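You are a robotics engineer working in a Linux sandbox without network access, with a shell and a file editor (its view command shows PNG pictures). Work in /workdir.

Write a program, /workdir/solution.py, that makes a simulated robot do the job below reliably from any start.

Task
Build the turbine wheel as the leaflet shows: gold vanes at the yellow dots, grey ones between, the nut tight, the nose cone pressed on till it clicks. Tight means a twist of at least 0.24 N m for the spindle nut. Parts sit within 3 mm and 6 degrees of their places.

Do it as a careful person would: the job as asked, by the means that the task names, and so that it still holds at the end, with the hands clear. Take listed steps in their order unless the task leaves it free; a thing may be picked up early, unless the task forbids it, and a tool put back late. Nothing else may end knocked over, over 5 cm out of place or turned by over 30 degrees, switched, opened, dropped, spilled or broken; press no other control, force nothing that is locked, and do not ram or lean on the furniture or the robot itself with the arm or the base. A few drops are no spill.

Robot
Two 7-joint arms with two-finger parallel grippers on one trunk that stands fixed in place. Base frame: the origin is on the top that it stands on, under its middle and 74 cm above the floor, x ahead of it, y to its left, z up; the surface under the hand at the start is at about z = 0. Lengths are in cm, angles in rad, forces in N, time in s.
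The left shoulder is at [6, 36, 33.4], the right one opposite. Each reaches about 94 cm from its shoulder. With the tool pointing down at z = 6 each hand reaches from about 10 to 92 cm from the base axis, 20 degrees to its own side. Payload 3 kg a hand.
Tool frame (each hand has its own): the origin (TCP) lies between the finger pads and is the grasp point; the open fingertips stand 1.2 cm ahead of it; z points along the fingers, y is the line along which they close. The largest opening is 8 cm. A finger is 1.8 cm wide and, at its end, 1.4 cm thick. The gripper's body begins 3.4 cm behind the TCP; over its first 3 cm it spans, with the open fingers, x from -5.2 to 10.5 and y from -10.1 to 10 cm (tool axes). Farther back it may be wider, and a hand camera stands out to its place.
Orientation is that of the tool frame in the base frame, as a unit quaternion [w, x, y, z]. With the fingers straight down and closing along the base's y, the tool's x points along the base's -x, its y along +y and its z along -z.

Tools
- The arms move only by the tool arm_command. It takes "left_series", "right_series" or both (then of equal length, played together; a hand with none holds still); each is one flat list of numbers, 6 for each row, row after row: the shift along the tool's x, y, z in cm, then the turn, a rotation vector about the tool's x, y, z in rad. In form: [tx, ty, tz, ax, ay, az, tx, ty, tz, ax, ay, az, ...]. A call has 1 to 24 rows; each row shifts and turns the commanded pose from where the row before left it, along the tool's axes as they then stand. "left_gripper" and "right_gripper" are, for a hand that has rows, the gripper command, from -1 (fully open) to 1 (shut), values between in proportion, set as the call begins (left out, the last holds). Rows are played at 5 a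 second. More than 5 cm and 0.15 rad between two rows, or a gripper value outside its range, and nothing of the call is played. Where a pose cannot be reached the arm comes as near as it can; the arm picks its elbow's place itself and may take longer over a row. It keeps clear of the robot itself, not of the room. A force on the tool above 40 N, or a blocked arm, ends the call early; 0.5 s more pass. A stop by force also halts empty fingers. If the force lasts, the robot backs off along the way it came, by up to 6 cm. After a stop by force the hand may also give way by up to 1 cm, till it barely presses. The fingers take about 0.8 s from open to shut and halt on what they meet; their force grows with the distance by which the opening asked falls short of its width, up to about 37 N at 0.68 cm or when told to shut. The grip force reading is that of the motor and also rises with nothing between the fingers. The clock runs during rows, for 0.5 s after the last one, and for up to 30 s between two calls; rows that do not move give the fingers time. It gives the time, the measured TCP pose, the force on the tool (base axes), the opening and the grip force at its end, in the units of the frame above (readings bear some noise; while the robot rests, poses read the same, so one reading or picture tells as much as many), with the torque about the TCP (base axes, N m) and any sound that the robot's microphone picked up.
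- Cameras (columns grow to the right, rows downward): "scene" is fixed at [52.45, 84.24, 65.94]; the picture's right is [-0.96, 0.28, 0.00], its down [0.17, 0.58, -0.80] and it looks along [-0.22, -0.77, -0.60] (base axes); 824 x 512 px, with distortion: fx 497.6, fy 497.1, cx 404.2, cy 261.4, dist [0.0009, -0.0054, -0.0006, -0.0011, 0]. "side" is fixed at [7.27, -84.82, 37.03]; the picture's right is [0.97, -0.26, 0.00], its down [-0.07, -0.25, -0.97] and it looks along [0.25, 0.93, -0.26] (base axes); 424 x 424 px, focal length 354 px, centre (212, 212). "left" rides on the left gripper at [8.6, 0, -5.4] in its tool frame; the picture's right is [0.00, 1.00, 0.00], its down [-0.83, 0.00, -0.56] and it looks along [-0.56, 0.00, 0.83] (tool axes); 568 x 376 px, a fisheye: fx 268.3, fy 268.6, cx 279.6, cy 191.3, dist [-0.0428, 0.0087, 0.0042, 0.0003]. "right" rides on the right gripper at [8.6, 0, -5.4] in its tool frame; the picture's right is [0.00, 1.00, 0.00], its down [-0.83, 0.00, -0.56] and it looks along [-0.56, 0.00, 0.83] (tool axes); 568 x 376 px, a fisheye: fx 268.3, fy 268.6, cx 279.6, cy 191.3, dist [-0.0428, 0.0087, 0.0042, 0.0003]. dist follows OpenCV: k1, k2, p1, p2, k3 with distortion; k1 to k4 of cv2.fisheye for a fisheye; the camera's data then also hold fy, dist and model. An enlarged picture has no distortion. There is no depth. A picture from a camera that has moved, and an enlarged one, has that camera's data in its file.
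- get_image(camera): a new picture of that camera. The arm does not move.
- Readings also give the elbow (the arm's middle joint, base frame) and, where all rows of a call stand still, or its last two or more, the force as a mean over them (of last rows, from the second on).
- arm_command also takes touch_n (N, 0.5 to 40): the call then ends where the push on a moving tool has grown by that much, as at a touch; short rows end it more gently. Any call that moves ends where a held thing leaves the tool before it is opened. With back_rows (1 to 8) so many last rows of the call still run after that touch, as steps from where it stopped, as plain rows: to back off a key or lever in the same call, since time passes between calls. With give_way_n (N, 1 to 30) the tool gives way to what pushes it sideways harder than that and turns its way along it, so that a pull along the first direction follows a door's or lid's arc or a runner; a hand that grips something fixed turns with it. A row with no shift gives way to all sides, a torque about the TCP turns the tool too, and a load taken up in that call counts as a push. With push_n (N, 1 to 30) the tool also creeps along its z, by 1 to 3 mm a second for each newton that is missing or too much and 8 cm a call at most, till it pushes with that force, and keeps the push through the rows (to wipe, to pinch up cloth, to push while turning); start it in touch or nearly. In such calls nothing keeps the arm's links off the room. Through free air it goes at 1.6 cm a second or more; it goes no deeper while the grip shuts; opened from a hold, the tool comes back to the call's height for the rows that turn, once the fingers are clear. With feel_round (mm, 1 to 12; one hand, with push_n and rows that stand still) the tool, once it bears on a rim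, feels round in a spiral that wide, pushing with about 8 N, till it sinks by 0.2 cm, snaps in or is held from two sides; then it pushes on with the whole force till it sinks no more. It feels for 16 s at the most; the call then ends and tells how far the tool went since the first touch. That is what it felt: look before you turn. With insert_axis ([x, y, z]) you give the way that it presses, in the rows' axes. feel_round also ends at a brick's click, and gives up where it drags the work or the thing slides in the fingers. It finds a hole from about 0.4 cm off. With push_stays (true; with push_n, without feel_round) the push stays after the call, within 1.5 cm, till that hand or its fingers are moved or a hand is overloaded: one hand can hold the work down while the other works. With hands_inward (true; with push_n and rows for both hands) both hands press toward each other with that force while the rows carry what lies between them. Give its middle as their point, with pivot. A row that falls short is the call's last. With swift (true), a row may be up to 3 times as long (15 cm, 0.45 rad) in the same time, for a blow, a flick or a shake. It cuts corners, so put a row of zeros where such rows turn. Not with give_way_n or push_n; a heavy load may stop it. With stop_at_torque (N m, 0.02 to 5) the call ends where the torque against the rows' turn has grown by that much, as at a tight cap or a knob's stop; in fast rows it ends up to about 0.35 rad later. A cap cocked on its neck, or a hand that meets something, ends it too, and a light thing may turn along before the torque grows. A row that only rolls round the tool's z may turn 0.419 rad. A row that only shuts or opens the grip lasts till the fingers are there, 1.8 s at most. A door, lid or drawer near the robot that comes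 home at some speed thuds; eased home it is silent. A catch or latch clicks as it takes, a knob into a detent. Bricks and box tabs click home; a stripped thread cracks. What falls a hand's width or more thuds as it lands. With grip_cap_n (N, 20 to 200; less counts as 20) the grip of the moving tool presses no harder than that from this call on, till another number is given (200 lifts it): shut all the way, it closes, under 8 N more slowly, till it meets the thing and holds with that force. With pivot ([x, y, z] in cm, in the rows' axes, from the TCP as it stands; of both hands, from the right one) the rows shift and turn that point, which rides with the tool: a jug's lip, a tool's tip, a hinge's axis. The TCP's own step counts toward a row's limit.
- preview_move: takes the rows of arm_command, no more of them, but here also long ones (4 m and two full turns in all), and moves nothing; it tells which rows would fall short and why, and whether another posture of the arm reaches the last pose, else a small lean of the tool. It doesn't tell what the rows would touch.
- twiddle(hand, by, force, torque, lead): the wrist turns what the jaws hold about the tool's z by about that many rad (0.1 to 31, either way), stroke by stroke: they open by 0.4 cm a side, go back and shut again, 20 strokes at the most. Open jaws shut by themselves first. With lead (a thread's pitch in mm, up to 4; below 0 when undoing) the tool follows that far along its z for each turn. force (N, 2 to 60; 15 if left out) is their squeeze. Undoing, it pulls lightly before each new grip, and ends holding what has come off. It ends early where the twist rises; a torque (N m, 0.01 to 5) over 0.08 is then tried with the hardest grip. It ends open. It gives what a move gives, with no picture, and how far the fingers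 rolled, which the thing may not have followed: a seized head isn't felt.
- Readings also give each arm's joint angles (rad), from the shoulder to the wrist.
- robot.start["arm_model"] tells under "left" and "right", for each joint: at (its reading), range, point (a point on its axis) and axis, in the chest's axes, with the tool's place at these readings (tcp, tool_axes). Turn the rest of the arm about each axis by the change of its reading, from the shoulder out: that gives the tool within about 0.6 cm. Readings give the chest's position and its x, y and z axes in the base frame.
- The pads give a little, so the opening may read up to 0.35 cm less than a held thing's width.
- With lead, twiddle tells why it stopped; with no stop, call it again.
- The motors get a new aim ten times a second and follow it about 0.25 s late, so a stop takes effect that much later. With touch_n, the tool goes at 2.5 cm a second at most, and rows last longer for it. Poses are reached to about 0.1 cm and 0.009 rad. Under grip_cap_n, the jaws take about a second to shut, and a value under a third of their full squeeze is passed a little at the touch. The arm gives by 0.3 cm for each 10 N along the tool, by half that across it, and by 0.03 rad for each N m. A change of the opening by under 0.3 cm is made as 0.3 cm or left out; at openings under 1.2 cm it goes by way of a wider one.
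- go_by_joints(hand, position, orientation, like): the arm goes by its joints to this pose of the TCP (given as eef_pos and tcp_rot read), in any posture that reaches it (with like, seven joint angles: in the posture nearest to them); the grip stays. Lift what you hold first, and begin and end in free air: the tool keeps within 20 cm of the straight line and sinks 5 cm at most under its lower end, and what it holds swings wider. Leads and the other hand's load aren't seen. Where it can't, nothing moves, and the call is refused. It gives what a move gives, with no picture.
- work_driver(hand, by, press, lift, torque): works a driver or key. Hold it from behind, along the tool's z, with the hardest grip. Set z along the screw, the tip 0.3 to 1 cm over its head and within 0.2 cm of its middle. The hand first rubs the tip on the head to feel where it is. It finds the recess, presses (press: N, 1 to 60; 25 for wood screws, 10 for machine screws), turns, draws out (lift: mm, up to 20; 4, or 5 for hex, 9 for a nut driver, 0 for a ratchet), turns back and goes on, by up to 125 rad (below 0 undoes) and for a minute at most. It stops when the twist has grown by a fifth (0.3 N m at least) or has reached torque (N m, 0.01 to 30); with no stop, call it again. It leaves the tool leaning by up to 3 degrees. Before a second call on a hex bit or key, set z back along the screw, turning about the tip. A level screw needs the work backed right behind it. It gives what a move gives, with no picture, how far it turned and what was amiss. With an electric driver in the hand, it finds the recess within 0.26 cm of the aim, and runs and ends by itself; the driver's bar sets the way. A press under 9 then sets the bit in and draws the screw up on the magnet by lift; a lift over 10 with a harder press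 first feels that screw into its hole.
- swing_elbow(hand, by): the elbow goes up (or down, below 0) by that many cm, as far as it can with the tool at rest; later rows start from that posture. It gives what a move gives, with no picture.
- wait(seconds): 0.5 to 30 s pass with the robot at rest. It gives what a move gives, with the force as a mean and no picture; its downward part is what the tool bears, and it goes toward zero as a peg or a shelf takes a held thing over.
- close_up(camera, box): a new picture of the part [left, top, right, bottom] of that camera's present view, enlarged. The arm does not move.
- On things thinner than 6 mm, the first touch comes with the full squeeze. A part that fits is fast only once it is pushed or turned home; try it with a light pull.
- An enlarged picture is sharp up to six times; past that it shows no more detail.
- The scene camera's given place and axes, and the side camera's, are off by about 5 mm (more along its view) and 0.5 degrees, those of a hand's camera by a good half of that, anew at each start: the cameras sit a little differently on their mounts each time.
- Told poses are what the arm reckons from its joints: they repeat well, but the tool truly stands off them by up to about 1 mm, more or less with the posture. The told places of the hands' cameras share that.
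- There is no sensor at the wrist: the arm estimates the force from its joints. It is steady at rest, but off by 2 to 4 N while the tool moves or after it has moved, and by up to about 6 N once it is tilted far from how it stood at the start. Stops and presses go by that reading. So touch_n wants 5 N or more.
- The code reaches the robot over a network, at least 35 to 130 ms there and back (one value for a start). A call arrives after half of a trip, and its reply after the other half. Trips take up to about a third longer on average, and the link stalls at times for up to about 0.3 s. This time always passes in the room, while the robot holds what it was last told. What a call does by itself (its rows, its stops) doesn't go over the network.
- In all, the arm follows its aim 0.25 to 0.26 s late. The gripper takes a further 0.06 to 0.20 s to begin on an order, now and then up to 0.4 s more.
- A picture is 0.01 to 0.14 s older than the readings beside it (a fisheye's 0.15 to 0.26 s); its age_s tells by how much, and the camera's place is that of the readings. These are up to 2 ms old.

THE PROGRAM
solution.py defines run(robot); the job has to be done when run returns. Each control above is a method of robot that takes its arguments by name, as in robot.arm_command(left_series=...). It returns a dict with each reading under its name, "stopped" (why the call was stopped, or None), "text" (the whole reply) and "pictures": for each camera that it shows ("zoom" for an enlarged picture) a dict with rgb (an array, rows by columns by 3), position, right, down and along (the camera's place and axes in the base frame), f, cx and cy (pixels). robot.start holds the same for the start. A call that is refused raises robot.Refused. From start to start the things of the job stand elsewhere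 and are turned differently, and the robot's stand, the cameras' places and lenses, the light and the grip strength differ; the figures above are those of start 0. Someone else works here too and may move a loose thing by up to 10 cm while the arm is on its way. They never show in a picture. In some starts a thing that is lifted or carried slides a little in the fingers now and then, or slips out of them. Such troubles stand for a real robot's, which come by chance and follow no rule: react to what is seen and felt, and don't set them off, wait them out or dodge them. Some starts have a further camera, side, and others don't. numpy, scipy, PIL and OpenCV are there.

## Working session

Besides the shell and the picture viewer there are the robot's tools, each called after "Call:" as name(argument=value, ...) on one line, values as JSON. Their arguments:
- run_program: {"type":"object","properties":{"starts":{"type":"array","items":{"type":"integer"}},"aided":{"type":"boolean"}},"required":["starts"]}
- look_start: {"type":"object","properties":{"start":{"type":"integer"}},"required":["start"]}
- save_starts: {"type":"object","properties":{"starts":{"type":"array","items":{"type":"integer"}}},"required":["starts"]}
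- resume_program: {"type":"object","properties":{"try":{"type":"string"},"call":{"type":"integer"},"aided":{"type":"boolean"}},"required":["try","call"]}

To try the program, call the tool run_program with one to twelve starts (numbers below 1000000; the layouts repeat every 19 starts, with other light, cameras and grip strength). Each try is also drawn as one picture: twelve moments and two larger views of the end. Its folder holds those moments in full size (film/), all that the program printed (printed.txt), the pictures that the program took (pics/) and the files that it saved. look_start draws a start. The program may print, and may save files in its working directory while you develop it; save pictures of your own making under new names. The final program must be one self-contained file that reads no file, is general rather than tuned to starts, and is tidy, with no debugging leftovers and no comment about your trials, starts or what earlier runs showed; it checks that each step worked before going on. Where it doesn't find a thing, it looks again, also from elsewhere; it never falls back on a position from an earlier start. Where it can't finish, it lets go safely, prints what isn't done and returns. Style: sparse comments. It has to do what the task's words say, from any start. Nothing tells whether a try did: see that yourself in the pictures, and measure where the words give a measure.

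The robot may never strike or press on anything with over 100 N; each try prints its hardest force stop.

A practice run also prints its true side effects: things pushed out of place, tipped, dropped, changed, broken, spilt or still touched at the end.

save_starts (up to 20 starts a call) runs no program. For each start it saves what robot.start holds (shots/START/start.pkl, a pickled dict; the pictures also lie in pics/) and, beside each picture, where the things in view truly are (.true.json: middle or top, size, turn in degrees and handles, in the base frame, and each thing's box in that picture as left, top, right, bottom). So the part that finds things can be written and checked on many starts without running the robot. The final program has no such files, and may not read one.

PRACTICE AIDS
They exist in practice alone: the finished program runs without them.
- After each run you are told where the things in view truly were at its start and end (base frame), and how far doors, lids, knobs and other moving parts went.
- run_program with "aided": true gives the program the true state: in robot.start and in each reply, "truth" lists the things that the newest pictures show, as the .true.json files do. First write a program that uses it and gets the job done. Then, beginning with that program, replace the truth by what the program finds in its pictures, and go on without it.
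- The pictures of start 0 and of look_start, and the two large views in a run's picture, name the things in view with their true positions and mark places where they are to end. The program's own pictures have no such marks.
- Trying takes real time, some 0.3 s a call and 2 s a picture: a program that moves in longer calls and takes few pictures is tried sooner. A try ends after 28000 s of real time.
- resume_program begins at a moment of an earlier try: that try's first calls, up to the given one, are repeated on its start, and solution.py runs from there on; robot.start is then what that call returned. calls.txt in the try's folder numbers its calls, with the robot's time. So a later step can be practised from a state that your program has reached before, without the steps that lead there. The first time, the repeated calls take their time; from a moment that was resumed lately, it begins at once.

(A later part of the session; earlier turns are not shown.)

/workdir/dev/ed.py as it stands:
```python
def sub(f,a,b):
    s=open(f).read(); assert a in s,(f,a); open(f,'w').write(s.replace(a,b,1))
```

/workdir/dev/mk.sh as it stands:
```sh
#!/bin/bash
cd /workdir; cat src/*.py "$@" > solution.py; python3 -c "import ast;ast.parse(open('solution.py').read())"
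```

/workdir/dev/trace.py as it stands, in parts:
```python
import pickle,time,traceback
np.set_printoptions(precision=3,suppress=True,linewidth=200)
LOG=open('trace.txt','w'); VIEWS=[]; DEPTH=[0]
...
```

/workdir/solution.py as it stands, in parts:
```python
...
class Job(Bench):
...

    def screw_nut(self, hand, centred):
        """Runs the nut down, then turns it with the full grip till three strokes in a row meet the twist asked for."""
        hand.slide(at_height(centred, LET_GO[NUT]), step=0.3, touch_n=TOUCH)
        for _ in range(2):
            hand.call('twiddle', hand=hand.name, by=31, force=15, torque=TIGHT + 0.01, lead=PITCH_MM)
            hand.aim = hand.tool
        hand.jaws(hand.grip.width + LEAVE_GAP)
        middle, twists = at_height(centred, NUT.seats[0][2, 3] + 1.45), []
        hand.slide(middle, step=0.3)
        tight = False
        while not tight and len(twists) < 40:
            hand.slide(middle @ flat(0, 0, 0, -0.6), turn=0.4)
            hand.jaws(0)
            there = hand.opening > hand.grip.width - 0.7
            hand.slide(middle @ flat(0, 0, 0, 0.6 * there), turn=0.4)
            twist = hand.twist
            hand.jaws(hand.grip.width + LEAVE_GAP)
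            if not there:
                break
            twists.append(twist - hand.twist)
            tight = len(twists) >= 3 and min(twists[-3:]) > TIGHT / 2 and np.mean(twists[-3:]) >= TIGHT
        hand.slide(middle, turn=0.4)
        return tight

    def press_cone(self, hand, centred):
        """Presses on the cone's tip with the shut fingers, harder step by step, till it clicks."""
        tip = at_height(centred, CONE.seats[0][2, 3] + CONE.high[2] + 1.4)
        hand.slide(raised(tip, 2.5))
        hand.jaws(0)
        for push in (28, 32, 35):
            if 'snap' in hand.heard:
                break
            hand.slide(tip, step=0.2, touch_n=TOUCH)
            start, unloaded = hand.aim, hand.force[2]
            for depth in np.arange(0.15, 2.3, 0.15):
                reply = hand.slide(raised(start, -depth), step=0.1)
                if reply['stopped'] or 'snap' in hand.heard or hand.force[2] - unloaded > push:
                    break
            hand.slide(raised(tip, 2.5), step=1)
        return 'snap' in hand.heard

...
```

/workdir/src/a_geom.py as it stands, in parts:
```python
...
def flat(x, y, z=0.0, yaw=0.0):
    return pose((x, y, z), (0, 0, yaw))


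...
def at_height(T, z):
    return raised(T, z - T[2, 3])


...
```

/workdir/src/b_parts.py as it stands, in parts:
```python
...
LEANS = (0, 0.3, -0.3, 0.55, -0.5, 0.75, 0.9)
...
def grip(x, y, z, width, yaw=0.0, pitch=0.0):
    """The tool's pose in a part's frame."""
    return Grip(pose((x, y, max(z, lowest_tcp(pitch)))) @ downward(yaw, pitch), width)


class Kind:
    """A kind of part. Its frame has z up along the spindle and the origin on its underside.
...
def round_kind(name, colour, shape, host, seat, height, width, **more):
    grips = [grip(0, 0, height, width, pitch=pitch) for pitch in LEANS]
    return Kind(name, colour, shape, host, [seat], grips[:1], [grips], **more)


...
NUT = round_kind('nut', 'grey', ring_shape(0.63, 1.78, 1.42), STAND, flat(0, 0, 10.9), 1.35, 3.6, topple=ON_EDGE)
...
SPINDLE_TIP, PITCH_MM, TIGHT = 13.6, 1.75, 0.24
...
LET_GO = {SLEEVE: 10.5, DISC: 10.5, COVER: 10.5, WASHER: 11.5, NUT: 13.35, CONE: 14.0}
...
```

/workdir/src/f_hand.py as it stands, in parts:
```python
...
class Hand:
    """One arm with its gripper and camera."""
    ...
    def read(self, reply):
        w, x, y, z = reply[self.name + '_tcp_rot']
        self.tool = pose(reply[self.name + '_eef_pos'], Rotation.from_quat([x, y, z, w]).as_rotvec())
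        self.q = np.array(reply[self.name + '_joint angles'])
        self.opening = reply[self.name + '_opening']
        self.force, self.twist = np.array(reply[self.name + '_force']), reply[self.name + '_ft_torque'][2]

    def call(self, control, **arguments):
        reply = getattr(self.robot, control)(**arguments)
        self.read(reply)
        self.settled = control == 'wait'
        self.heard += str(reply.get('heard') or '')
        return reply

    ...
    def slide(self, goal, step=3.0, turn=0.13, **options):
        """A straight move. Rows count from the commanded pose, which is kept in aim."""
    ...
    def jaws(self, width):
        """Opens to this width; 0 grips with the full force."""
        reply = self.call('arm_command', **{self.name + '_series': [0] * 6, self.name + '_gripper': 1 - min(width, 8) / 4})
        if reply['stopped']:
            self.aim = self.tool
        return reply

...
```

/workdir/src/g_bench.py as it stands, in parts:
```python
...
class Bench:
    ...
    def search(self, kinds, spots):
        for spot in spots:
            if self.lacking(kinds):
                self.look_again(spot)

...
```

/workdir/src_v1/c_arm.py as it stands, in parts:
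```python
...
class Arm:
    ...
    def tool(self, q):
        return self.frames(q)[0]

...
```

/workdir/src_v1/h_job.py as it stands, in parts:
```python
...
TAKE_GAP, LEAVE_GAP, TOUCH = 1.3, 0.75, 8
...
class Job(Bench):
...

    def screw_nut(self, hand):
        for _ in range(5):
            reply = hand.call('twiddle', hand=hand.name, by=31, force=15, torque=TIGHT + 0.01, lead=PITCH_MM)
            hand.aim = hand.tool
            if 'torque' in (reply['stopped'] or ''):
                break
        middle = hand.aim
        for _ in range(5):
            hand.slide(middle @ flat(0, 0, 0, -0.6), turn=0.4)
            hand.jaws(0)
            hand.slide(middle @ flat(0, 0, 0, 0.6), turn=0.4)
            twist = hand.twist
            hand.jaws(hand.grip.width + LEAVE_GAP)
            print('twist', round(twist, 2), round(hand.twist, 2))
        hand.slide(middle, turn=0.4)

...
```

```bash
cd /workdir && dev/mk.sh dev/trace.py && cat > dev/rep.py <<'EOF'
# rep.py RUNPREFIX: short report of traced runs
import glob,re,sys
for d in sorted(glob.glob(f'/workdir/runs/{sys.argv[1]}_*')):
    L=open(d+'/trace.txt').read().splitlines(); t=0; ev=[]; tw=[]; mode=''; last=None; cpu=0
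    for l in L:
        m=re.match(r'\s+t=(\d+)',l)
        if m: t=int(m[1])
        if l.startswith('=='):
            mode=l.split()[1]; cpu=l.split()[-1]
        if 'SETBACK' in l: ev.append(f'{t}:{l[11:70]}')
        elif 'REFUSED' in l: ev.append('R')
        elif 'STOP' in l: ev.append(f'{t}:{mode} STOP {l.split("STOP")[1][1:40]}')
        if 'HEARD' in l: ev.append(f'{t}:{mode} HEARD{l.split("HEARD")[1][:25]} {re.search(r"F\[.*?\]",l)[0]}')
        if mode=='screw_nut' and m:
            M=float(re.search(r' M([-\d.]+)',l)[1])
            if 'gripper' in l and "': 1.0" not in l and last is not None: tw.append(round(last-M,2))
            last=M
    print(d.split('/')[-1],f't={t} cpu={cpu} shifts={sum(l.startswith("== set_aside") for l in L)} refused={ev.count("R")} twists',tw[1:])
    for e in ev:
        if e!='R': print('    ',e)
EOF
```

```text
(no output)
```

Call:
run_program(starts=[30,34,26,33,32,27])

```text
start 30: the program ran to its end; ended at 1416 s after 908 calls; force stops 2, the hardest at 40 N; side effects: none; picture: runs/033_start30/film.png
truly, at the start (base frame, cm): brass sleeve middle [13.5, 60.5, 0.8], turned -127.0 degrees; turbine disc middle [51.0, 57.0, 2.1], turned -130.0 degrees; gold turbine vane middle [18.5, 40.7, 1.1], turned 110.0 degrees; grey turbine vane middle [38.9, 33.9, 1.1], turned 117.0 degrees; gold turbine vane middle [25.1, 52.6, 1.1], turned -126.0 degrees; grey turbine vane middle [22.8, 29.6, 1.1], turned 75.0 degrees; gold turbine vane middle [41.3, 42.5, 1.1], turned 104.0 degrees; grey turbine vane middle [10.3, 46.6, 1.1], turned 130.0 degrees; gold turbine vane middle [26.7, 15.1, 1.1], turned -115.0 degrees; grey turbine vane middle [21.4, 6.6, 1.1], turned -86.0 degrees; gold turbine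 vane middle [42.8, 9.9, 1.1], turned -70.0 degrees; grey turbine vane middle [27.5, -3.3, 1.1], turned -101.0 degrees; gold turbine vane middle [16.2, -1.5, 1.1], turned -129.0 degrees; grey turbine vane middle [34.6, 4.1, 1.1], turned -109.0 degrees; cover plate middle [48.0, -6.4, 1.0], turned 36.0 degrees; thick washer middle [9.1, -6.5, 0.5], turned 86.0 degrees
truly, at the end (base frame, cm): brass sleeve middle [32.5, 25.0, 4.8], turned 154.0 degrees; turbine disc middle [32.5, 25.0, 7.6], turned 148.0 degrees; gold turbine vane middle [38.3, 21.4, 6.9], turned -31.0 degrees; grey turbine vane middle [39.3, 24.8, 6.9], turned -2.0 degrees; gold turbine vane middle [26.7, 28.6, 6.9], turned 148.0 degrees; grey turbine vane middle [28.9, 19.1, 6.9], turned -121.0 degrees; gold turbine vane middle [38.5, 28.3, 6.9], turned 28.0 degrees; grey turbine vane middle [29.2, 31.0, 6.9], turned 119.0 degrees; gold turbine vane middle [32.7, 31.8, 6.9], turned 89.0 degrees; grey turbine vane middle [35.7, 19.0, 6.9], turned -62.0 degrees; gold turbine vane middle [32.3, 18.2, 6.9], turned -92.0 degrees; grey turbine vane middle [36.1, 30.8, 6.9], turned 59.0 degrees; gold turbine vane middle [26.5, 21.8, 6.9], turned -152.0 degrees; grey turbine vane middle [25.7, 25.2, 6.9], turned 178.0 degrees; cover plate middle [32.5, 25.0, 9.0], turned 67.0 degrees; thick washer middle [32.5, 25.0, 10.4], turned 153.0 degrees
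Trying again: the gold vane is not where it was.
Trying again: the gold vane is not where it was.
Trying again: the grey vane is out of reach.
The turbine wheel is built.

start 34: the program ran to its end; ended at 1431 s after 897 calls; force stops 0; side effects: none; picture: runs/033_start34/film.png
truly, at the start (base frame, cm): brass sleeve middle [8.5, 59.3, 0.8], turned -27.0 degrees; turbine disc middle [43.7, 51.2, 2.1], turned 6.0 degrees; gold turbine vane middle [19.3, 34.8, 1.1], turned 104.0 degrees; grey turbine vane middle [26.8, 38.8, 1.1], turned 101.0 degrees; gold turbine vane middle [27.6, 49.5, 1.1], turned 86.0 degrees; grey turbine vane middle [34.7, 36.7, 1.1], turned 106.0 degrees; gold turbine vane middle [33.0, 48.4, 1.1], turned 114.0 degrees; grey turbine vane middle [11.5, 46.0, 1.1], turned 100.0 degrees; gold turbine vane middle [18.5, 16.6, 1.1], turned -81.0 degrees; grey turbine vane middle [10.1, 14.2, 1.1], turned -60.0 degrees; gold turbine vane middle [26.7, 6.9, 1.1], turned -58.0 degrees; grey turbine vane middle [15.5, 4.2, 1.1], turned -90.0 degrees; gold turbine vane middle [7.5, 5.2, 1.1], turned -76.0 degrees; grey turbine vane middle [25.0, -3.2, 1.1], turned -117.0 degrees; cover plate middle [43.0, 5.3, 1.0], turned 154.0 degrees; thick washer middle [39.6, -13.6, 0.5], turned -160.0 degrees
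truly, at the end (base frame, cm): brass sleeve middle [32.5, 25.0, 4.8], turned -48.0 degrees; turbine disc middle [32.5, 25.0, 7.6], turned -90.0 degrees; gold turbine vane middle [38.4, 21.6, 6.9], turned -30.0 degrees; grey turbine vane middle [35.9, 30.9, 6.9], turned 60.0 degrees; gold turbine vane middle [32.5, 31.8, 6.9], turned 90.0 degrees; grey turbine vane middle [39.3, 25.0, 6.9], turned 0.0 degrees; gold turbine vane middle [38.4, 28.4, 6.9], turned 30.0 degrees; grey turbine vane middle [25.6, 25.0, 6.9], turned 180.0 degrees; gold turbine vane middle [32.5, 18.2, 6.9], turned -90.0 degrees; grey turbine vane middle [36.0, 19.0, 6.9], turned -60.0 degrees; gold turbine vane middle [26.6, 21.6, 6.9], turned -150.0 degrees; grey turbine vane middle [29.0, 30.9, 6.9], turned 120.0 degrees; gold turbine vane middle [26.6, 28.4, 6.9], turned 150.0 degrees; grey turbine vane middle [29.1, 19.1, 6.9], turned -120.0 degrees; cover plate middle [32.5, 25.0, 9.0], turned -175.0 degrees; thick washer middle [32.5, 25.0, 10.4], turned -145.0 degrees
Trying again: the gold vane slipped out of the fingers.
Trying again: the grey vane slipped out of the fingers.
Trying again: the grey vane slipped out of the fingers.
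Trying again: the washer caught on the way in.
The turbine wheel is built.

start 26: the program ran to its end; ended at 746 s after 484 calls; force stops 0; side effects: none; picture: runs/033_start26/film.png
truly, at the start (base frame, cm): brass sleeve middle [8.5, 11.2, 0.8], turned 64.0 degrees; turbine disc middle [46.8, 32.9, 2.1], turned 13.0 degrees; gold turbine vane middle [11.6, 18.8, 1.1], turned 96.0 degrees; grey turbine vane middle [16.1, 12.7, 1.1], turned 89.0 degrees; gold turbine vane middle [19.6, 26.8, 1.1], turned 74.0 degrees; grey turbine vane middle [23.7, 13.0, 1.1], turned 60.0 degrees; gold turbine vane middle [30.8, 24.0, 1.1], turned 74.0 degrees; grey turbine vane middle [3.4, 22.9, 1.1], turned 132.0 degrees; gold turbine vane middle [21.9, -11.0, 1.1], turned -76.0 degrees; grey turbine vane middle [10.6, -15.1, 1.1], turned -73.0 degrees; gold turbine vane middle [39.5, -16.4, 1.1], turned -71.0 degrees; grey turbine vane middle [21.1, -24.9, 1.1], turned -89.0 degrees; gold turbine vane middle [4.4, -13.0, 1.1], turned -71.0 degrees; grey turbine vane middle [32.1, -13.6, 1.1], turned -55.0 degrees; cover plate middle [12.1, -1.2, 1.0], turned 170.0 degrees; thick washer middle [23.6, -42.2, 0.5], turned 122.0 degrees
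truly, at the end (base frame, cm): brass sleeve middle [27.5, 0.1, 4.8], turned 4.0 degrees; turbine disc middle [27.5, 0.0, 7.7], turned 31.0 degrees; gold turbine vane middle [38.8, 27.0, 1.2], turned -112.0 degrees; grey turbine vane middle [16.1, 12.7, 1.1], turned 89.0 degrees; gold turbine vane middle [27.4, 6.9, 6.9], turned 91.0 degrees; grey turbine vane middle [36.0, -26.0, 1.1], turned -30.0 degrees; gold turbine vane middle [33.4, 3.5, 6.9], turned 30.0 degrees; grey turbine vane middle [3.4, 22.9, 1.1], turned 132.0 degrees; gold turbine vane middle [33.5, -3.4, 6.9], turned -30.0 degrees; grey turbine vane middle [10.6, -15.1, 1.1], turned -73.0 degrees; gold turbine vane middle [27.6, -6.8, 6.9], turned -89.0 degrees; grey turbine vane middle [21.1, -24.9, 1.1], turned -89.0 degrees; gold turbine vane middle [21.5, 3.4, 6.8], turned 151.0 degrees; grey turbine vane middle [32.1, -13.6, 1.1], turned -55.0 degrees; cover plate middle [39.9, 18.0, 1.0], turned -167.0 degrees; thick washer middle [23.6, -42.2, 0.5], turned 122.0 degrees
Trying again: the gold vane slipped out of the fingers.
Trying again: no free way for the left arm.
Trying again: stopped (right hand): the held thing left the tool; the commanded pose is now the measured one.
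Trying again: the gold vane slipped out of the fingers.
Trying again: the gold vane is out of reach.
Trying again: the gold vane is out of reach.
Trying again: the gold vane is out of reach.
Trying again: the gold vane is out of reach.
Trying again: the gold vane is out of reach.
Trying again: the gold vane is out of reach.
Trying again: the gold vane is out of reach.
Trying again: the gold vane is out of reach.
Trying again: the gold vane is out of reach.
Trying again: the gold vane is out of reach.
Trying again: the gold vane is out of reach.
Trying again: the gold vane is out of reach.
Not finished: the gold vane is out of reach. Not done: gold vane, grey vane, cover plate, washer, nut, nose cone

start 33: the program ran to its end; ended at 1238 s after 642 calls; force stops 0; side effects: none; picture: runs/033_start33/film.png
truly, at the start (base frame, cm): brass sleeve middle [14.9, 13.6, 0.8], turned -95.0 degrees; turbine disc middle [49.1, 8.8, 2.1], turned 168.0 degrees; gold turbine vane middle [19.0, -2.8, 1.1], turned -167.0 degrees; grey turbine vane middle [28.2, -3.6, 1.1], turned 75.0 degrees; gold turbine vane middle [31.8, 16.6, 1.1], turned 96.0 degrees; grey turbine vane middle [29.5, 5.2, 1.1], turned 106.0 degrees; gold turbine vane middle [35.7, 8.3, 1.1], turned -86.0 degrees; grey turbine vane middle [19.2, 6.9, 1.1], turned 4.0 degrees; gold turbine vane middle [26.3, -14.5, 1.1], turned -101.0 degrees; grey turbine vane middle [19.2, -18.6, 1.1], turned -62.0 degrees; gold turbine vane middle [36.4, -25.7, 1.1], turned 130.0 degrees; grey turbine vane middle [20.2, -30.7, 1.1], turned -96.0 degrees; gold turbine vane middle [24.7, -40.7, 1.1], turned -118.0 degrees; grey turbine vane middle [29.8, -28.4, 1.1], turned -107.0 degrees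; cover plate middle [48.6, -23.5, 1.0], turned 147.0 degrees; thick washer middle [14.4, -46.1, 0.5], turned 33.0 degrees
truly, at the end (base frame, cm): brass sleeve middle [37.5, -10.0, 4.8], turned -141.0 degrees; turbine disc middle [37.5, -10.0, 7.7], turned 150.0 degrees; gold turbine vane middle [31.6, -13.5, 6.8], turned -150.0 degrees; grey turbine vane middle [40.0, 18.0, 1.1], turned -30.0 degrees; gold turbine vane middle [43.5, -6.6, 6.9], turned 30.0 degrees; grey turbine vane middle [29.5, 5.2, 1.1], turned 106.0 degrees; gold turbine vane middle [31.6, -6.6, 6.8], turned 150.0 degrees; grey turbine vane middle [19.2, 6.9, 1.1], turned 4.0 degrees; gold turbine vane middle [37.5, -3.1, 6.9], turned 90.0 degrees; grey turbine vane middle [48.0, 22.0, 1.1], turned 0.0 degrees; gold turbine vane middle [43.4, -13.4, 6.8], turned -30.0 degrees; grey turbine vane middle [20.2, -30.7, 1.1], turned -96.0 degrees; gold turbine vane middle [54.4, 0.0, 1.2], turned 31.0 degrees; grey turbine vane middle [29.8, -28.4, 1.1], turned -107.0 degrees; cover plate middle [48.6, -23.5, 1.0], turned 147.0 degrees; thick washer middle [14.4, -46.1, 0.5], turned 33.0 degrees
Trying again: the grey vane was missed by the fingers.
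Trying again: stopped (left hand): the held thing left the tool; the commanded pose is now the measured one.
Trying again: the gold vane slipped out of the fingers.
Trying again: the gold vane is out of reach.
Trying again: the gold vane is out of reach.
Trying again: the gold vane is not where it was.
Trying again: the gold vane is not where it was.
Trying again: the gold vane is out of reach.
Trying again: the gold vane is out of reach.
Trying again: the gold vane is out of reach.
Trying again: the gold vane is out of reach.
Trying again: the gold vane is out of reach.
Trying again: the robot finds no way for the left arm.
Trying again: the robot finds no way for the left arm.
Trying again: the robot finds no way for the left arm.
Trying again: the robot finds no way for the left arm.
Trying again: the gold vane is not where it was.
Not finished: the gold vane is not where it was. Not done: gold vane, grey vane, cover plate, washer, nut, nose cone

start 32: the program ran to its end; ended at 259 s after 160 calls; force stops 0; side effects: none; picture: runs/033_start32/film.png
truly, at the start (base frame, cm): brass sleeve middle [39.7, 12.7, 0.8], turned -29.0 degrees; turbine disc middle [52.7, 37.5, 2.1], turned 115.0 degrees; gold turbine vane middle [10.9, 17.9, 1.1], turned 115.0 degrees; grey turbine vane middle [24.9, 15.9, 1.1], turned 112.0 degrees; gold turbine vane middle [25.0, 27.5, 1.1], turned 76.0 degrees; grey turbine vane middle [36.6, 23.3, 1.1], turned 80.0 degrees; gold turbine vane middle [31.9, 31.5, 1.1], turned 111.0 degrees; grey turbine vane middle [19.8, 34.6, 1.1], turned 92.0 degrees; gold turbine vane middle [15.0, -3.9, 1.1], turned -179.0 degrees; grey turbine vane middle [22.3, -11.0, 1.1], turned -55.0 degrees; gold turbine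 vane middle [39.3, -7.7, 1.1], turned -127.0 degrees; grey turbine vane middle [24.8, -24.7, 1.1], turned -87.0 degrees; gold turbine vane middle [14.4, -15.8, 1.1], turned 179.0 degrees; grey turbine vane middle [30.9, -19.3, 1.1], turned -112.0 degrees; cover plate middle [44.7, -32.6, 1.0], turned -98.0 degrees; thick washer middle [21.7, 2.4, 0.5], turned 38.0 degrees
truly, at the end (base frame, cm): brass sleeve middle [39.7, 12.7, 0.8], turned -29.0 degrees; turbine disc middle [52.7, 37.5, 2.1], turned 115.0 degrees; gold turbine vane middle [10.9, 17.9, 1.1], turned 115.0 degrees; grey turbine vane middle [24.9, 15.9, 1.1], turned 112.0 degrees; gold turbine vane middle [40.1, -50.1, 1.1], turned 60.0 degrees; grey turbine vane middle [36.6, 23.3, 1.1], turned 80.0 degrees; gold turbine vane middle [31.9, 31.5, 1.1], turned 111.0 degrees; grey turbine vane middle [19.8, 34.6, 1.1], turned 92.0 degrees; gold turbine vane middle [40.0, -22.0, 1.1], turned -119.0 degrees; grey turbine vane middle [22.3, -11.0, 1.1], turned -55.0 degrees; gold turbine vane middle [44.1, 22.0, 1.1], turned 120.0 degrees; grey turbine vane middle [24.8, -24.7, 1.1], turned -87.0 degrees; gold turbine vane middle [14.4, -15.8, 1.1], turned 179.0 degrees; grey turbine vane middle [30.9, -19.3, 1.1], turned -112.0 degrees; cover plate middle [44.7, -32.6, 1.0], turned -98.0 degrees; thick washer middle [32.5, 5.0, 9.9], turned 63.0 degrees
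Trying again: the washer caught on the way in.
Trying again: the washer is not in its seat.
Trying again: the seat of the sleeve is out of reach.
Trying again: the seat of the sleeve is out of reach.
Trying again: the seat of the sleeve is out of reach.
Trying again: the seat of the sleeve is out of reach.
Trying again: the seat of the sleeve is out of reach.
Trying again: the seat of the sleeve is out of reach.
Trying again: the seat of the sleeve is out of reach.
Trying again: the seat of the sleeve is out of reach.
Trying again: the seat of the sleeve is out of reach.
Trying again: the seat of the sleeve is out of reach.
Trying again: the seat of the sleeve is out of reach.
Trying again: the seat of the sleeve is out of reach.
Trying again: the seat of the sleeve is out of reach.
Trying again: the seat of the sleeve is out of reach.
Trying again: the seat of the sleeve is out of reach.
Trying again: the seat of the sleeve is out of reach.
Not finished: the seat of the sleeve is out of reach. Not done: sleeve, disc, gold vane, grey vane, cover plate, washer, nut, nose cone

start 27: the program ran to its end; ended at 1160 s after 733 calls; force stops 18, the hardest at 40 N; side effects: none; picture: runs/033_start27/film.png
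truly, at the start (base frame, cm): brass sleeve middle [11.0, 22.7, 0.8], turned -62.0 degrees; turbine disc middle [45.3, 30.7, 2.1], turned -123.0 degrees; gold turbine vane middle [14.0, 2.1, 1.1], turned -35.0 degrees; grey turbine vane middle [39.1, 6.7, 1.1], turned 69.0 degrees; gold turbine vane middle [13.3, 10.2, 1.1], turned 72.0 degrees; grey turbine vane middle [21.0, 12.2, 1.1], turned 55.0 degrees; gold turbine vane middle [46.8, 16.6, 1.1], turned -9.0 degrees; grey turbine vane middle [25.8, 19.8, 1.1], turned 99.0 degrees; gold turbine vane middle [26.0, -20.2, 1.1], turned -72.0 degrees; grey turbine vane middle [18.9, -14.8, 1.1], turned -66.0 degrees; gold turbine vane middle [40.5, -14.5, 1.1], turned -77.0 degrees; grey turbine vane middle [25.7, -28.2, 1.1], turned -114.0 degrees; gold turbine vane middle [33.3, -18.5, 1.1], turned -133.0 degrees; grey turbine vane middle [31.6, -27.0, 1.1], turned -85.0 degrees; cover plate middle [42.0, -30.1, 1.0], turned -14.0 degrees; thick washer middle [24.1, -48.6, 0.5], turned 120.0 degrees
truly, at the end (base frame, cm): turbine disc middle [32.5, -5.0, 7.6], turned -152.0 degrees; gold turbine vane middle [26.6, -1.4, 6.9], turned 149.0 degrees; grey turbine vane middle [36.1, 0.8, 6.9], turned 58.0 degrees; gold turbine vane middle [38.5, -1.7, 6.9], turned 28.0 degrees; grey turbine vane middle [29.2, 1.1, 6.9], turned 118.0 degrees; gold turbine vane middle [32.3, -11.8, 6.9], turned -92.0 degrees; grey turbine vane middle [25.6, -4.8, 6.9], turned 178.0 degrees; gold turbine vane middle [32.7, 1.8, 6.9], turned 88.0 degrees; grey turbine vane middle [39.3, -5.2, 6.9], turned -2.0 degrees; gold turbine vane middle [38.3, -8.6, 6.9], turned -32.0 degrees; grey turbine vane middle [28.9, -10.8,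 6.9], turned -122.0 degrees; gold turbine vane middle [26.5, -8.2, 6.9], turned -152.0 degrees; grey turbine vane middle [35.7, -11.0, 6.9], turned -62.0 degrees; cover plate middle [32.4, -5.0, 9.0], turned -14.0 degrees; thick washer middle [32.4, -5.0, 10.4], turned -104.0 degrees; spindle nut middle [32.5, -5.0, 11.6], turned -52.0 degrees
Trying again: the gold vane slipped out of the fingers.
The turbine wheel is built.
```

```bash
cd /workdir; cp -r src src_v2; python3 dev/rep.py 033 | sed -E 's/^ +[0-9]+:(the .* out of reach)/   \1/' | uniq -c | cut -c1-210 | awk '!/screw_nut STOP/ || c++<3'
```

```text
      1 033_start26 t=746 cpu=82 shifts=8 refused=6 twists []
      1      245:set_aside STOP stopped in row 14 (left hand): the forc
      1      411:take STOP stopped in row 5 (left hand): the held 
      1      411:the gold vane slipped out of the fingers
      1      547:no free way for the left arm
      1      595:fit_in STOP stopped (right hand): the held thing le
      1      595:stopped (right hand): the held thing left the tool; the com
      1      595:the gold vane slipped out of the fingers
     12    the gold vane is out of reach
      1 033_start27 t=1160 cpu=52 shifts=4 refused=0 twists [0.09, -0.18, -0.07, 0.0, -0.03, 0.04, 0.23, 0.04, 0.19, 0.0, 0.01, 0.24, 0.06, 0.13, 0.13, -0.01, 0.22, -0.01, 0.26, 0.22, 0.29]
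      1      426:take STOP stopped in row 6 (left hand): the held 
      1      426:the gold vane slipped out of the fingers
      1      857:fit_in STOP stopped in row 17 (right hand): the for
      1      1019:screw_nut STOP stopped in row 3 (right hand): the forc
      1      1024:screw_nut STOP stopped in row 3 (right hand): the forc
      1      1029:screw_nut STOP stopped in row 3 (right hand): the forc
      1      1150:press_cone HEARD snap F[-0.9 -2.9 15. ]
      1 033_start30 t=1416 cpu=112 shifts=10 refused=6 twists [0.04, 0.12, 0.04, 0.24, 0.05, 0.13, 0.12, 0.04, 0.22, 0.25, -0.03, 0.25, 0.08, 0.26, 0.26, 0.31]
      1      190:the gold vane is not where it was
      1      632:set_aside STOP stopped in row 14 (left hand): the forc
      1      654:the gold vane is not where it was
      1    the grey vane is out of reach
      1      1406:press_cone HEARD snap F[-0.7 -4.1 17.9]
      1 033_start32 t=259 cpu=38 shifts=3 refused=0 twists []
      1      107:fit_in STOP stopped in row 18 (right hand): the for
      1      109:the washer caught on the way in
      1      123:the washer is not in its seat
     16    the seat of the sleeve is out of reach
      1 033_start33 t=1238 cpu=1176 shifts=5 refused=32 twists []
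      1      205:take STOP stopped in row 8 (left hand): the force
      1      207:the grey vane was missed by the fingers
      1      540:fit_in STOP stopped (left hand): the held thing lef
      1      540:fit_in HEARD thud F[-0.3 -1.4  0.2]
      1      540:stopped (left hand): the held thing left the tool; the comm
      1      540:the gold vane slipped out of the fingers
      2    the gold vane is out of reach
      1      594:the gold vane is not where it was
      1      634:the gold vane is not where it was
      5    the gold vane is out of reach
      1      1062:the robot finds no way for the left arm
      1      1098:the robot finds no way for the left arm
      1      1140:the robot finds no way for the left arm
      1      1177:the robot finds no way for the left arm
      1      1228:the gold vane is not where it was
      1 033_start34 t=1431 cpu=92 shifts=9 refused=6 twists [-0.05, -0.07, 0.0, 0.11, 0.19, 0.16, 0.12, 0.29, 0.3, 0.31]
      1      564:take STOP stopped in row 6 (right hand): the held
      1      564:the gold vane slipped out of the fingers
      1      857:take STOP stopped in row 5 (left hand): the held 
      1      857:the grey vane slipped out of the fingers
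      1      986:take STOP stopped in row 4 (right hand): the held
      1      986:the grey vane slipped out of the fingers
      1      1082:fit_in STOP stopped in row 18 (right hand): the for
      1      1083:the washer caught on the way in
      1      1415:press_cone HEARD snap F[-0.5 -2.  15.3]
```

```bash
cd /workdir && sed -i 's/np.set_printoptions(precision=3,suppress=True,linewidth=200)/np.set_printoptions(precision=3,suppress=True,linewidth=200,legacy="1.25")/' dev/trace.py; for s in 27 34; do echo "--- $s"; awk '/== screw_nut/,/== inspect/' runs/033_start$s/trace.txt | sed -E "s/\{'[a-z]*_gripper': (np.float64\()?([-0-9.]{3,5})[^}]*\}/g\2/; s/\{'by.*\}//; s/ arm_com//" | cut -c1-150 | sed -n '2,7p;24,35p'; done; tail -50 runs/033_start27/calls.txt | head -3 | cut -c1-200
```

```text
--- 27
  t=859 r {'touch_n': 8} -> [32.41 -5.05 13.33] F[0.4 2.5 0.1] M0.17 o=4.31 g=0.1  
  t=926 r twiddle  -> [32.53 -5.09 12.83] F[ 2.2  1.1 -0.2] M0.17 o=5.45 g=0.1  
  t=993 r twiddle  -> [32.51 -5.06 12.35] F[-0.3  2.4 -3.4] M0.05 o=5.45 g=0.0  
  t=994 r g-0.08 -> [32.51 -5.06 12.34] F[-0.3  2.4 -3.5] M0.05 o=4.35 g=0.0  
  t=999 r {} -> [32.55 -5.07 12.28] F[-0.2  0.3 -0.4] M0.15 o=4.35 g=0.0  
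  t=1000 r {} -> [32.56 -5.06 12.39] F[ 0.8  0.9 -1.6] M0.15 o=4.35 g=0.0  
  t=1023 r g1.0 -> [32.49 -5.   12.35] F[ 0.6  2.7 -0.7] M0.07 o=3.49 g=43.7  
  t=1024 r {} -> [32.49 -4.98 12.37] F[ 0.2  2.9 -0.7] M0.14 o=3.53 g=43.8 STOP stopped in row 3 (right hand): the force on the tool passed its limit 
  t=1026 r g-0.08 -> [32.49 -4.99 12.36] F[-0.9  2.1 -0.9] M0.17 o=4.33 g=0.1  
  t=1026 r {} -> [32.47 -5.07 12.36] F[ 1.6  0.9 -0.8] M0.1 o=4.33 g=0.1  
  t=1028 r g1.0 -> [32.5  -5.06 12.37] F[ 1.8  1.7 -1.3] M0.2 o=3.51 g=44.6  
  t=1029 r {} -> [32.46 -4.95 12.37] F[ 1.7  1.6 -1.4] M0.17 o=3.54 g=43.9 STOP stopped in row 3 (right hand): the force on the tool passed its limit 
  t=1030 r g-0.08 -> [32.46 -4.95 12.36] F[ 0.   0.9 -1.4] M0.13 o=4.35 g=0.0  
  t=1031 r {} -> [32.43 -5.05 12.36] F[ 0.   1.8 -2.4] M0.07 o=4.35 g=0.1  
  t=1033 r g1.0 -> [32.47 -5.03 12.37] F[ 1.3  2.8 -1.9] M0.13 o=3.49 g=44.2  
  t=1034 r {} -> [32.52 -5.02 12.37] F[2.3 0.9 1.7] M0.38 o=3.53 g=43.4 STOP stopped in row 3 (right hand): the force on the tool passed its limit at 
  t=1036 r g-0.08 -> [32.52 -5.03 12.36] F[1.6 1.1 0.3] M0.15 o=4.33 g=0.0  
  t=1037 r {} -> [32.41 -5.03 12.33] F[ 0.8  0.8 -1.6] M0.1 o=4.33 g=0.1  
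--- 34
  t=1130 r {'touch_n': 8} -> [32.42 25.16 13.49] F[-0.2  2.4 -0.7] M-0.06 o=4.32 g=0.1  
  t=1197 r twiddle  -> [32.42 25.08 12.79] F[ 0.   1.5 -0.5] M-0.04 o=5.44 g=0.0  
  t=1262 r twiddle  -> [32.36 25.01 12.33] F[-0.8  1.2 -1.8] M0.01 o=5.44 g=0.2  
  t=1263 r g-0.08 -> [32.37 25.01 12.41] F[-0.7  1.5 -2.5] M-0.06 o=4.35 g=0.1  
  t=1264 r {} -> [32.37 25.02 12.39] F[ 2.   1.9 -0.6] M0.03 o=4.35 g=0.0  
  t=1265 r {} -> [32.37 25.   12.36] F[ 0.1  0.8 -2.1] M0.03 o=4.35 g=0.0  
  t=1287 r g1.0 -> [32.39 25.08 12.37] F[ 0.4  2.4 -1. ] M0.01 o=3.54 g=41.0  
  t=1288 r {} -> [32.42 25.05 12.45] F[-0.3  4.6 -2.2] M0.22 o=3.54 g=39.7  
  t=1290 r g-0.08 -> [32.41 25.05 12.44] F[-0.7  4.2 -2.2] M0.03 o=4.32 g=0.0  
  t=1291 r {} -> [32.4  25.06 12.35] F[-0.8  3.2 -2.1] M0.03 o=4.32 g=0.0  
  t=1292 r g1.0 -> [32.42 25.06 12.35] F[-1.1  3.5 -1.9] M-0.02 o=3.54 g=41.0  
  t=1293 r {} -> [32.42 25.03 12.39] F[1.  1.4 0.4] M0.15 o=3.54 g=40.8  
  t=1294 r g-0.08 -> [32.42 25.03 12.39] F[ 1.   2.2 -0.7] M-0.01 o=4.32 g=0.1  
  t=1295 r {} -> [32.45 25.03 12.43] F[-0.5  2.1 -0.8] M0.0 o=4.32 g=0.1  
  t=1297 r g1.0 -> [32.37 25.07 12.39] F[-0.3  1.2 -0.6] M-0.06 o=3.54 g=40.4  
  t=1298 r {} -> [32.4  25.07 12.39] F[1.3 3.5 0. ] M0.16 o=3.54 g=40.9  
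  t=1299 r g-0.08 -> [32.36 24.98 12.41] F[ 1.4  2.8 -0.3] M0.04 o=4.32 g=0.0  
  t=1300 r {} -> [32.37 25.06 12.39] F[ 2.1  1.7 -2.3] M0.07 o=4.32 g=0.0  
684 1097.2 s arm_command
685 1098.8 s arm_command
686 1099.8 s arm_command
```

```bash
cd /workdir && grep -n twiddle runs/033_start27/calls.txt runs/033_start30/calls.txt runs/033_start34/calls.txt; cat > /tmp/exp_n.py <<'EOF'

def _run(robot):
    h=Hand('right',robot); h.aim=h.tool
    def nut(tag):
        r=robot.get_image(camera='scene'); t=[x for x in r['truth'] if 'nut' in x['name']] if isinstance(r['truth'],list) else [x for x in r['truth']['things'] if 'nut' in x['name']]
        print(tag,[(x['yaw'],x['centre'][2]) for x in t],'z',round(h.tool[2,3],2),'M',h.twist)
    nut('start')
    for i in range(2):
        r=h.call('twiddle',hand='right',by=31,force=40,torque=0.26,lead=1.75); h.aim=h.tool
        print(r['time'],r['stopped'],'|',r['text'][-260:].replace('\n',' ') if i==0 else ''); nut('twiddle')
    mid=at_height(h.aim,12.35); h.slide(mid)
    for turn,span in ((0.1,0.3),(0.1,0.3),(0.05,0.15),(0.05,0.15),(0.1,0.6),(0.1,0.6)):
        h.slide(mid@flat(0,0,0,-span),turn=0.4); h.jaws(0); m0=h.twist
        r=h.slide(mid@flat(0,0,0,span),turn=turn); m=h.twist; h.jaws(4.35); nut(f'stroke {turn} {span} before {m0} gripped {m} {(r["stopped"] or "")[:30]}')
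EOF
dev/mk.sh dev/trace.py /tmp/exp_n.py
```

```text
runs/033_start27/calls.txt:604:604 926.5 s twiddle
runs/033_start27/calls.txt:605:605 993.3 s twiddle
runs/033_start30/calls.txt:761:761 1158.6 s twiddle
runs/033_start30/calls.txt:762:762 1222.6 s twiddle
runs/033_start34/calls.txt:772:772 1197.0 s twiddle
runs/033_start34/calls.txt:773:773 1261.9 s twiddle
```

Call:
resume_program(try="033_start27", call=605, aided=true)

```text
start 27: the program ran to its end; ended at 1080 s after 36 calls; force stops 1, the hardest at 40 N; side effects: none; picture: runs/034_start27/film.png
truly, at the start (base frame, cm): brass sleeve middle [11.0, 22.7, 0.8], turned -62.0 degrees; turbine disc middle [45.3, 30.7, 2.1], turned -123.0 degrees; gold turbine vane middle [14.0, 2.1, 1.1], turned -35.0 degrees; grey turbine vane middle [39.1, 6.7, 1.1], turned 69.0 degrees; gold turbine vane middle [13.3, 10.2, 1.1], turned 72.0 degrees; grey turbine vane middle [21.0, 12.2, 1.1], turned 55.0 degrees; gold turbine vane middle [46.8, 16.6, 1.1], turned -9.0 degrees; grey turbine vane middle [25.8, 19.8, 1.1], turned 99.0 degrees; gold turbine vane middle [26.0, -20.2, 1.1], turned -72.0 degrees; grey turbine vane middle [18.9, -14.8, 1.1], turned -66.0 degrees; gold turbine vane middle [40.5, -14.5, 1.1], turned -77.0 degrees; grey turbine vane middle [25.7, -28.2, 1.1], turned -114.0 degrees; gold turbine vane middle [33.3, -18.5, 1.1], turned -133.0 degrees; grey turbine vane middle [31.6, -27.0, 1.1], turned -85.0 degrees; cover plate middle [42.0, -30.1, 1.0], turned -14.0 degrees; thick washer middle [24.1, -48.6, 0.5], turned 120.0 degrees
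truly, at the end (base frame, cm): turbine disc middle [32.5, -5.0, 7.6], turned -152.0 degrees; gold turbine vane middle [26.7, -1.3, 6.9], turned 148.0 degrees; grey turbine vane middle [36.1, 0.8, 6.9], turned 58.0 degrees; gold turbine vane middle [38.5, -1.8, 6.9], turned 28.0 degrees; grey turbine vane middle [29.3, 1.1, 6.9], turned 118.0 degrees; gold turbine vane middle [32.2, -11.8, 6.9], turned -92.0 degrees; grey turbine vane middle [25.6, -4.7, 6.9], turned 178.0 degrees; gold turbine vane middle [32.8, 1.8, 6.9], turned 88.0 degrees; grey turbine vane middle [39.3, -5.2, 6.9], turned -2.0 degrees; gold turbine vane middle [38.3, -8.6, 6.9], turned -32.0 degrees; grey turbine vane middle [28.8, -10.7, 6.9], turned -122.0 degrees; gold turbine vane middle [26.5, -8.1, 6.9], turned -152.0 degrees; grey turbine vane middle [35.7, -11.0, 6.9], turned -62.0 degrees; cover plate middle [32.4, -5.0, 9.0], turned -14.0 degrees; thick washer middle [32.4, -5.0, 10.4], turned -105.0 degrees; spindle nut middle [32.5, -5.0, 11.6], turned -43.0 degrees
start [(-151.0, 11.7)] z 12.36 M 0.05
1029.2 the twist at the wrist rose to the torque asked for | 0.459, 2.7, -0.045, 0.424, -1.401] right_elbow: [12.18, -29.4, 64.79] chest position: [0.0, 0.0, 33.4] chest axes: [[1.0, 0.0, 0.0], [0.0, 1.0, 0.0], [0.0, 0.0, 1.0]] fingers rolled: 4.102 strokes: 4 stopped: the twist at the wrist rose to the torque asked for
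twiddle [(-40.0, 11.6)] z 12.24 M 0.18
1041.7 the twist at the wrist rose to the torque asked for | 
twiddle [(-40.0, 11.6)] z 12.22 M 0.14
stroke 0.1 0.3 before 0.18 gripped 0.52  [(-41.0, 11.6)] z 12.34 M 0.07
stroke 0.1 0.3 before 0.17 gripped 0.14 stopped in row 3 (right hand): [(-41.0, 11.6)] z 12.31 M 0.15
stroke 0.05 0.15 before 0.2 gripped 0.42  [(-41.0, 11.6)] z 12.4 M 0.07
stroke 0.05 0.15 before 0.26 gripped 0.54  [(-41.0, 11.6)] z 12.38 M 0.16
stroke 0.1 0.6 before 0.08 gripped 0.53  [(-42.0, 11.6)] z 12.32 M 0.17
stroke 0.1 0.6 before -0.01 gripped 0.67  [(-43.0, 11.6)] z 12.39 M 0.17
```

```bash
cd /workdir && python3 - <<'EOF'
s=open('src/h_job.py').read()
a=s.index("    def screw_nut("); b=s.index("    def press_cone(")
s=s[:a]+'''    def screw_nut(self, hand, centred):
        """Runs the nut down, lightly at first. True once it is felt to be tight."""
        hand.slide(at_height(centred, LET_GO[NUT]), step=0.3, touch_n=TOUCH)
        for squeeze in (15, 15, 40, 40, 40, 40):
            hand.call('twiddle', hand=hand.name, by=31, force=squeeze, torque=TIGHT + 0.03, lead=PITCH_MM)
            hand.aim = hand.tool
            if squeeze > 15 and self.nut_twist(hand, at_height(centred, NUT.seats[0][2, 3] + 1.45)) >= TIGHT:
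                return True
        return False

    def nut_twist(self, hand, centred):
        """The twist that the nut bears in slow strokes with the full grip."""
        loose, twists = hand.grip.width + LEAVE_GAP, []
        hand.jaws(loose)
        hand.slide(centred, step=0.3)
        for _ in range(3):
            hand.slide(centred @ flat(0, 0, 0, -0.15))
            hand.jaws(0)
            on_nut = hand.opening > hand.grip.width - 0.7
            hand.slide(centred @ flat(0, 0, 0, 0.15), turn=0.04)
            twist = hand.twist
            hand.jaws(loose)
            twists.append((twist - hand.twist) * on_nut)
        return np.median(twists)

'''+s[b:]
open('src/h_job.py','w').write(s)
exec(open('dev/ed.py').read())
sub('src/b_parts.py',"grips = [grip(0, 0, height, width, pitch=pitch) for pitch in LEANS]\n    return Kind(name, colour, shape, host, [seat], grips[:1], [grips], **more)","spare = [grip(0, 0, height, width, pitch=pitch) for pitch in LEANS]\n    return Kind(name, colour, shape, host, [seat], [grip(0, 0, height, width)], [spare], **more)")
EOF
awk '/HEARD thud/,0' runs/033_start33/trace.txt | grep -v "go_by_j {}\|wait\|^ view\|## state\|gripper" | sed 's/np.float64//g; s/array//g' | sed -E "s/detect ([0-9]+) .*(\('gold vane', 5[-0-9.]+, [-0-9.]+[^)]*\)).*/detect \1 \2/" | cut -c1-200 | awk '!/REFUSED/ || c++<3' | awk '!/locate/ || d++%9==0' | head -48
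```

```text
!! SETBACK stopped (left hand): the held thing left the tool; the commanded pose is now the measured one
!! SETBACK the gold vane slipped out of the fingers
  go left cost 0.26 q [ 0.675 -0.229  0.026  2.327 -0.096  0.671 -2.9  ] park [0]
   detect 51 ('gold vane', 54.3, -0.1, 'FALLEN')
== fetch ['gold vane'] cpu 51
!! SETBACK the gold vane is out of reach
  go left cost 0.44 q [ 0.724  0.028  0.114  1.955 -0.42   1.113 -1.6  ] park [0]
   detect 52 ('gold vane', 54.3, -0.1, 'FALLEN')
== fetch ['gold vane'] cpu 53
!! SETBACK the gold vane is out of reach
  go left cost 0.34 q [ 0.944 -0.127  0.008  2.22   0.058  0.671 -3.275] park [0]
   detect 53 ('gold vane', 54.3, -0.1, 'FALLEN')
  go left cost 0.48 q [ 0.622  0.749 -0.009  0.793  0.043  1.978  0.1  ] park [0]
   detect 54 ('gold vane', 54.3, -0.1, 'FALLEN')
== fetch ['gold vane'] cpu 58
== take [('gold vane', 'right', ([36.978, -0.968]), (0.9), 2.6)] cpu 69
  go right cost 1.14 q [ 1.207  0.879 -0.149  1.47  -0.25   1.627 -0.375] park [2]
   locate grey vane score 0.08 off [-0.266  0.035  0.     0.    -0.     0.074]
   locate grey vane score 0.02 off [ 1.623 -0.214  0.     0.     0.    -0.004]
   locate grey vane score 0.02 off [ 0.092  0.    -0.18   0.    -0.069  0.001]
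!! SETBACK the gold vane is not where it was
  go right cost 0.25 q [ 0.908  0.15  -0.016  1.713 -0.055  1.654 -0.15 ] park [2]
   detect 56 ('gold vane', 54.4, -0.1, 'FALLEN')
== fetch ['gold vane'] cpu 75
== take [('gold vane', 'right', ([29.71 , -5.189]), (0.9), 2.5)] cpu 105
  go right cost 1.30 q [ 1.347  0.476  0.044  2.218 -0.661  1.247 -0.325] park [2]
   locate grey vane score 0.03 off [ 0.035 -0.018  0.    -0.     0.    -0.127]
   locate grey vane score 0.06 off [ 0.514 -1.045  0.001  0.     0.    -0.002]
   locate grey vane score 0.00 off [ 0.03   0.     0.001 -0.     0.001  0.   ]
!! SETBACK the gold vane is not where it was
  go right cost 0.32 q [ 0.827 -0.091  0.118  2.009 -0.028  1.601 -0.1  ] park [2]
   detect 58 ('gold vane', 54.4, -0.1, 'FALLEN')
== fetch ['gold vane'] cpu 110
!! SETBACK the gold vane is out of reach
  go right cost 0.18 q [ 0.663 -0.27   0.024  2.2    0.066  1.586  0.15 ] park [2]
   detect 59 [('cover plate', 48.6, -23.5), ('grey vane', 20.2, -30.7), ('grey vane', 29.5, 5.2), ('grey vane', 29.8, -28.4), ('grey vane', 19.2, 6.9), ('gold vane', 38.5, -1.5), ('gold vane', 45.5, -
  go right cost 0.23 q [ 0.202 -0.178  0.07   2.126  0.281  1.471  0.725] park [2]
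   detect 60 ('gold vane', 54.4, 0.0, 'FALLEN')
  go right cost 0.22 q [ 0.51   0.164 -0.011  1.703  0.18   1.612  0.475] park [2]
   detect 61 ('gold vane', 54.4, -0.0, 'FALLEN')
  go right cost 0.23 q [ 0.616  0.744 -0.     0.802  0.037  1.974  0.1  ] park [2]
   detect 62 ('gold vane', 54.4, -0.1, 'FALLEN')
== fetch ['gold vane'] cpu 151
!! SETBACK the gold vane is out of reach
  go right cost 0.38 q [ 0.568 -0.182  0.089  2.124  0.244  1.509  0.6  ] park [2]
   detect 63 ('gold vane', 54.4, -0.1, 'FALLEN')
  go right cost 0.17 q [0.391 0.07  0.005 1.821 0.143 1.603 0.375] park [2]
   detect 64 ('gold vane', 54.3, -0.0, 'FALLEN')
```

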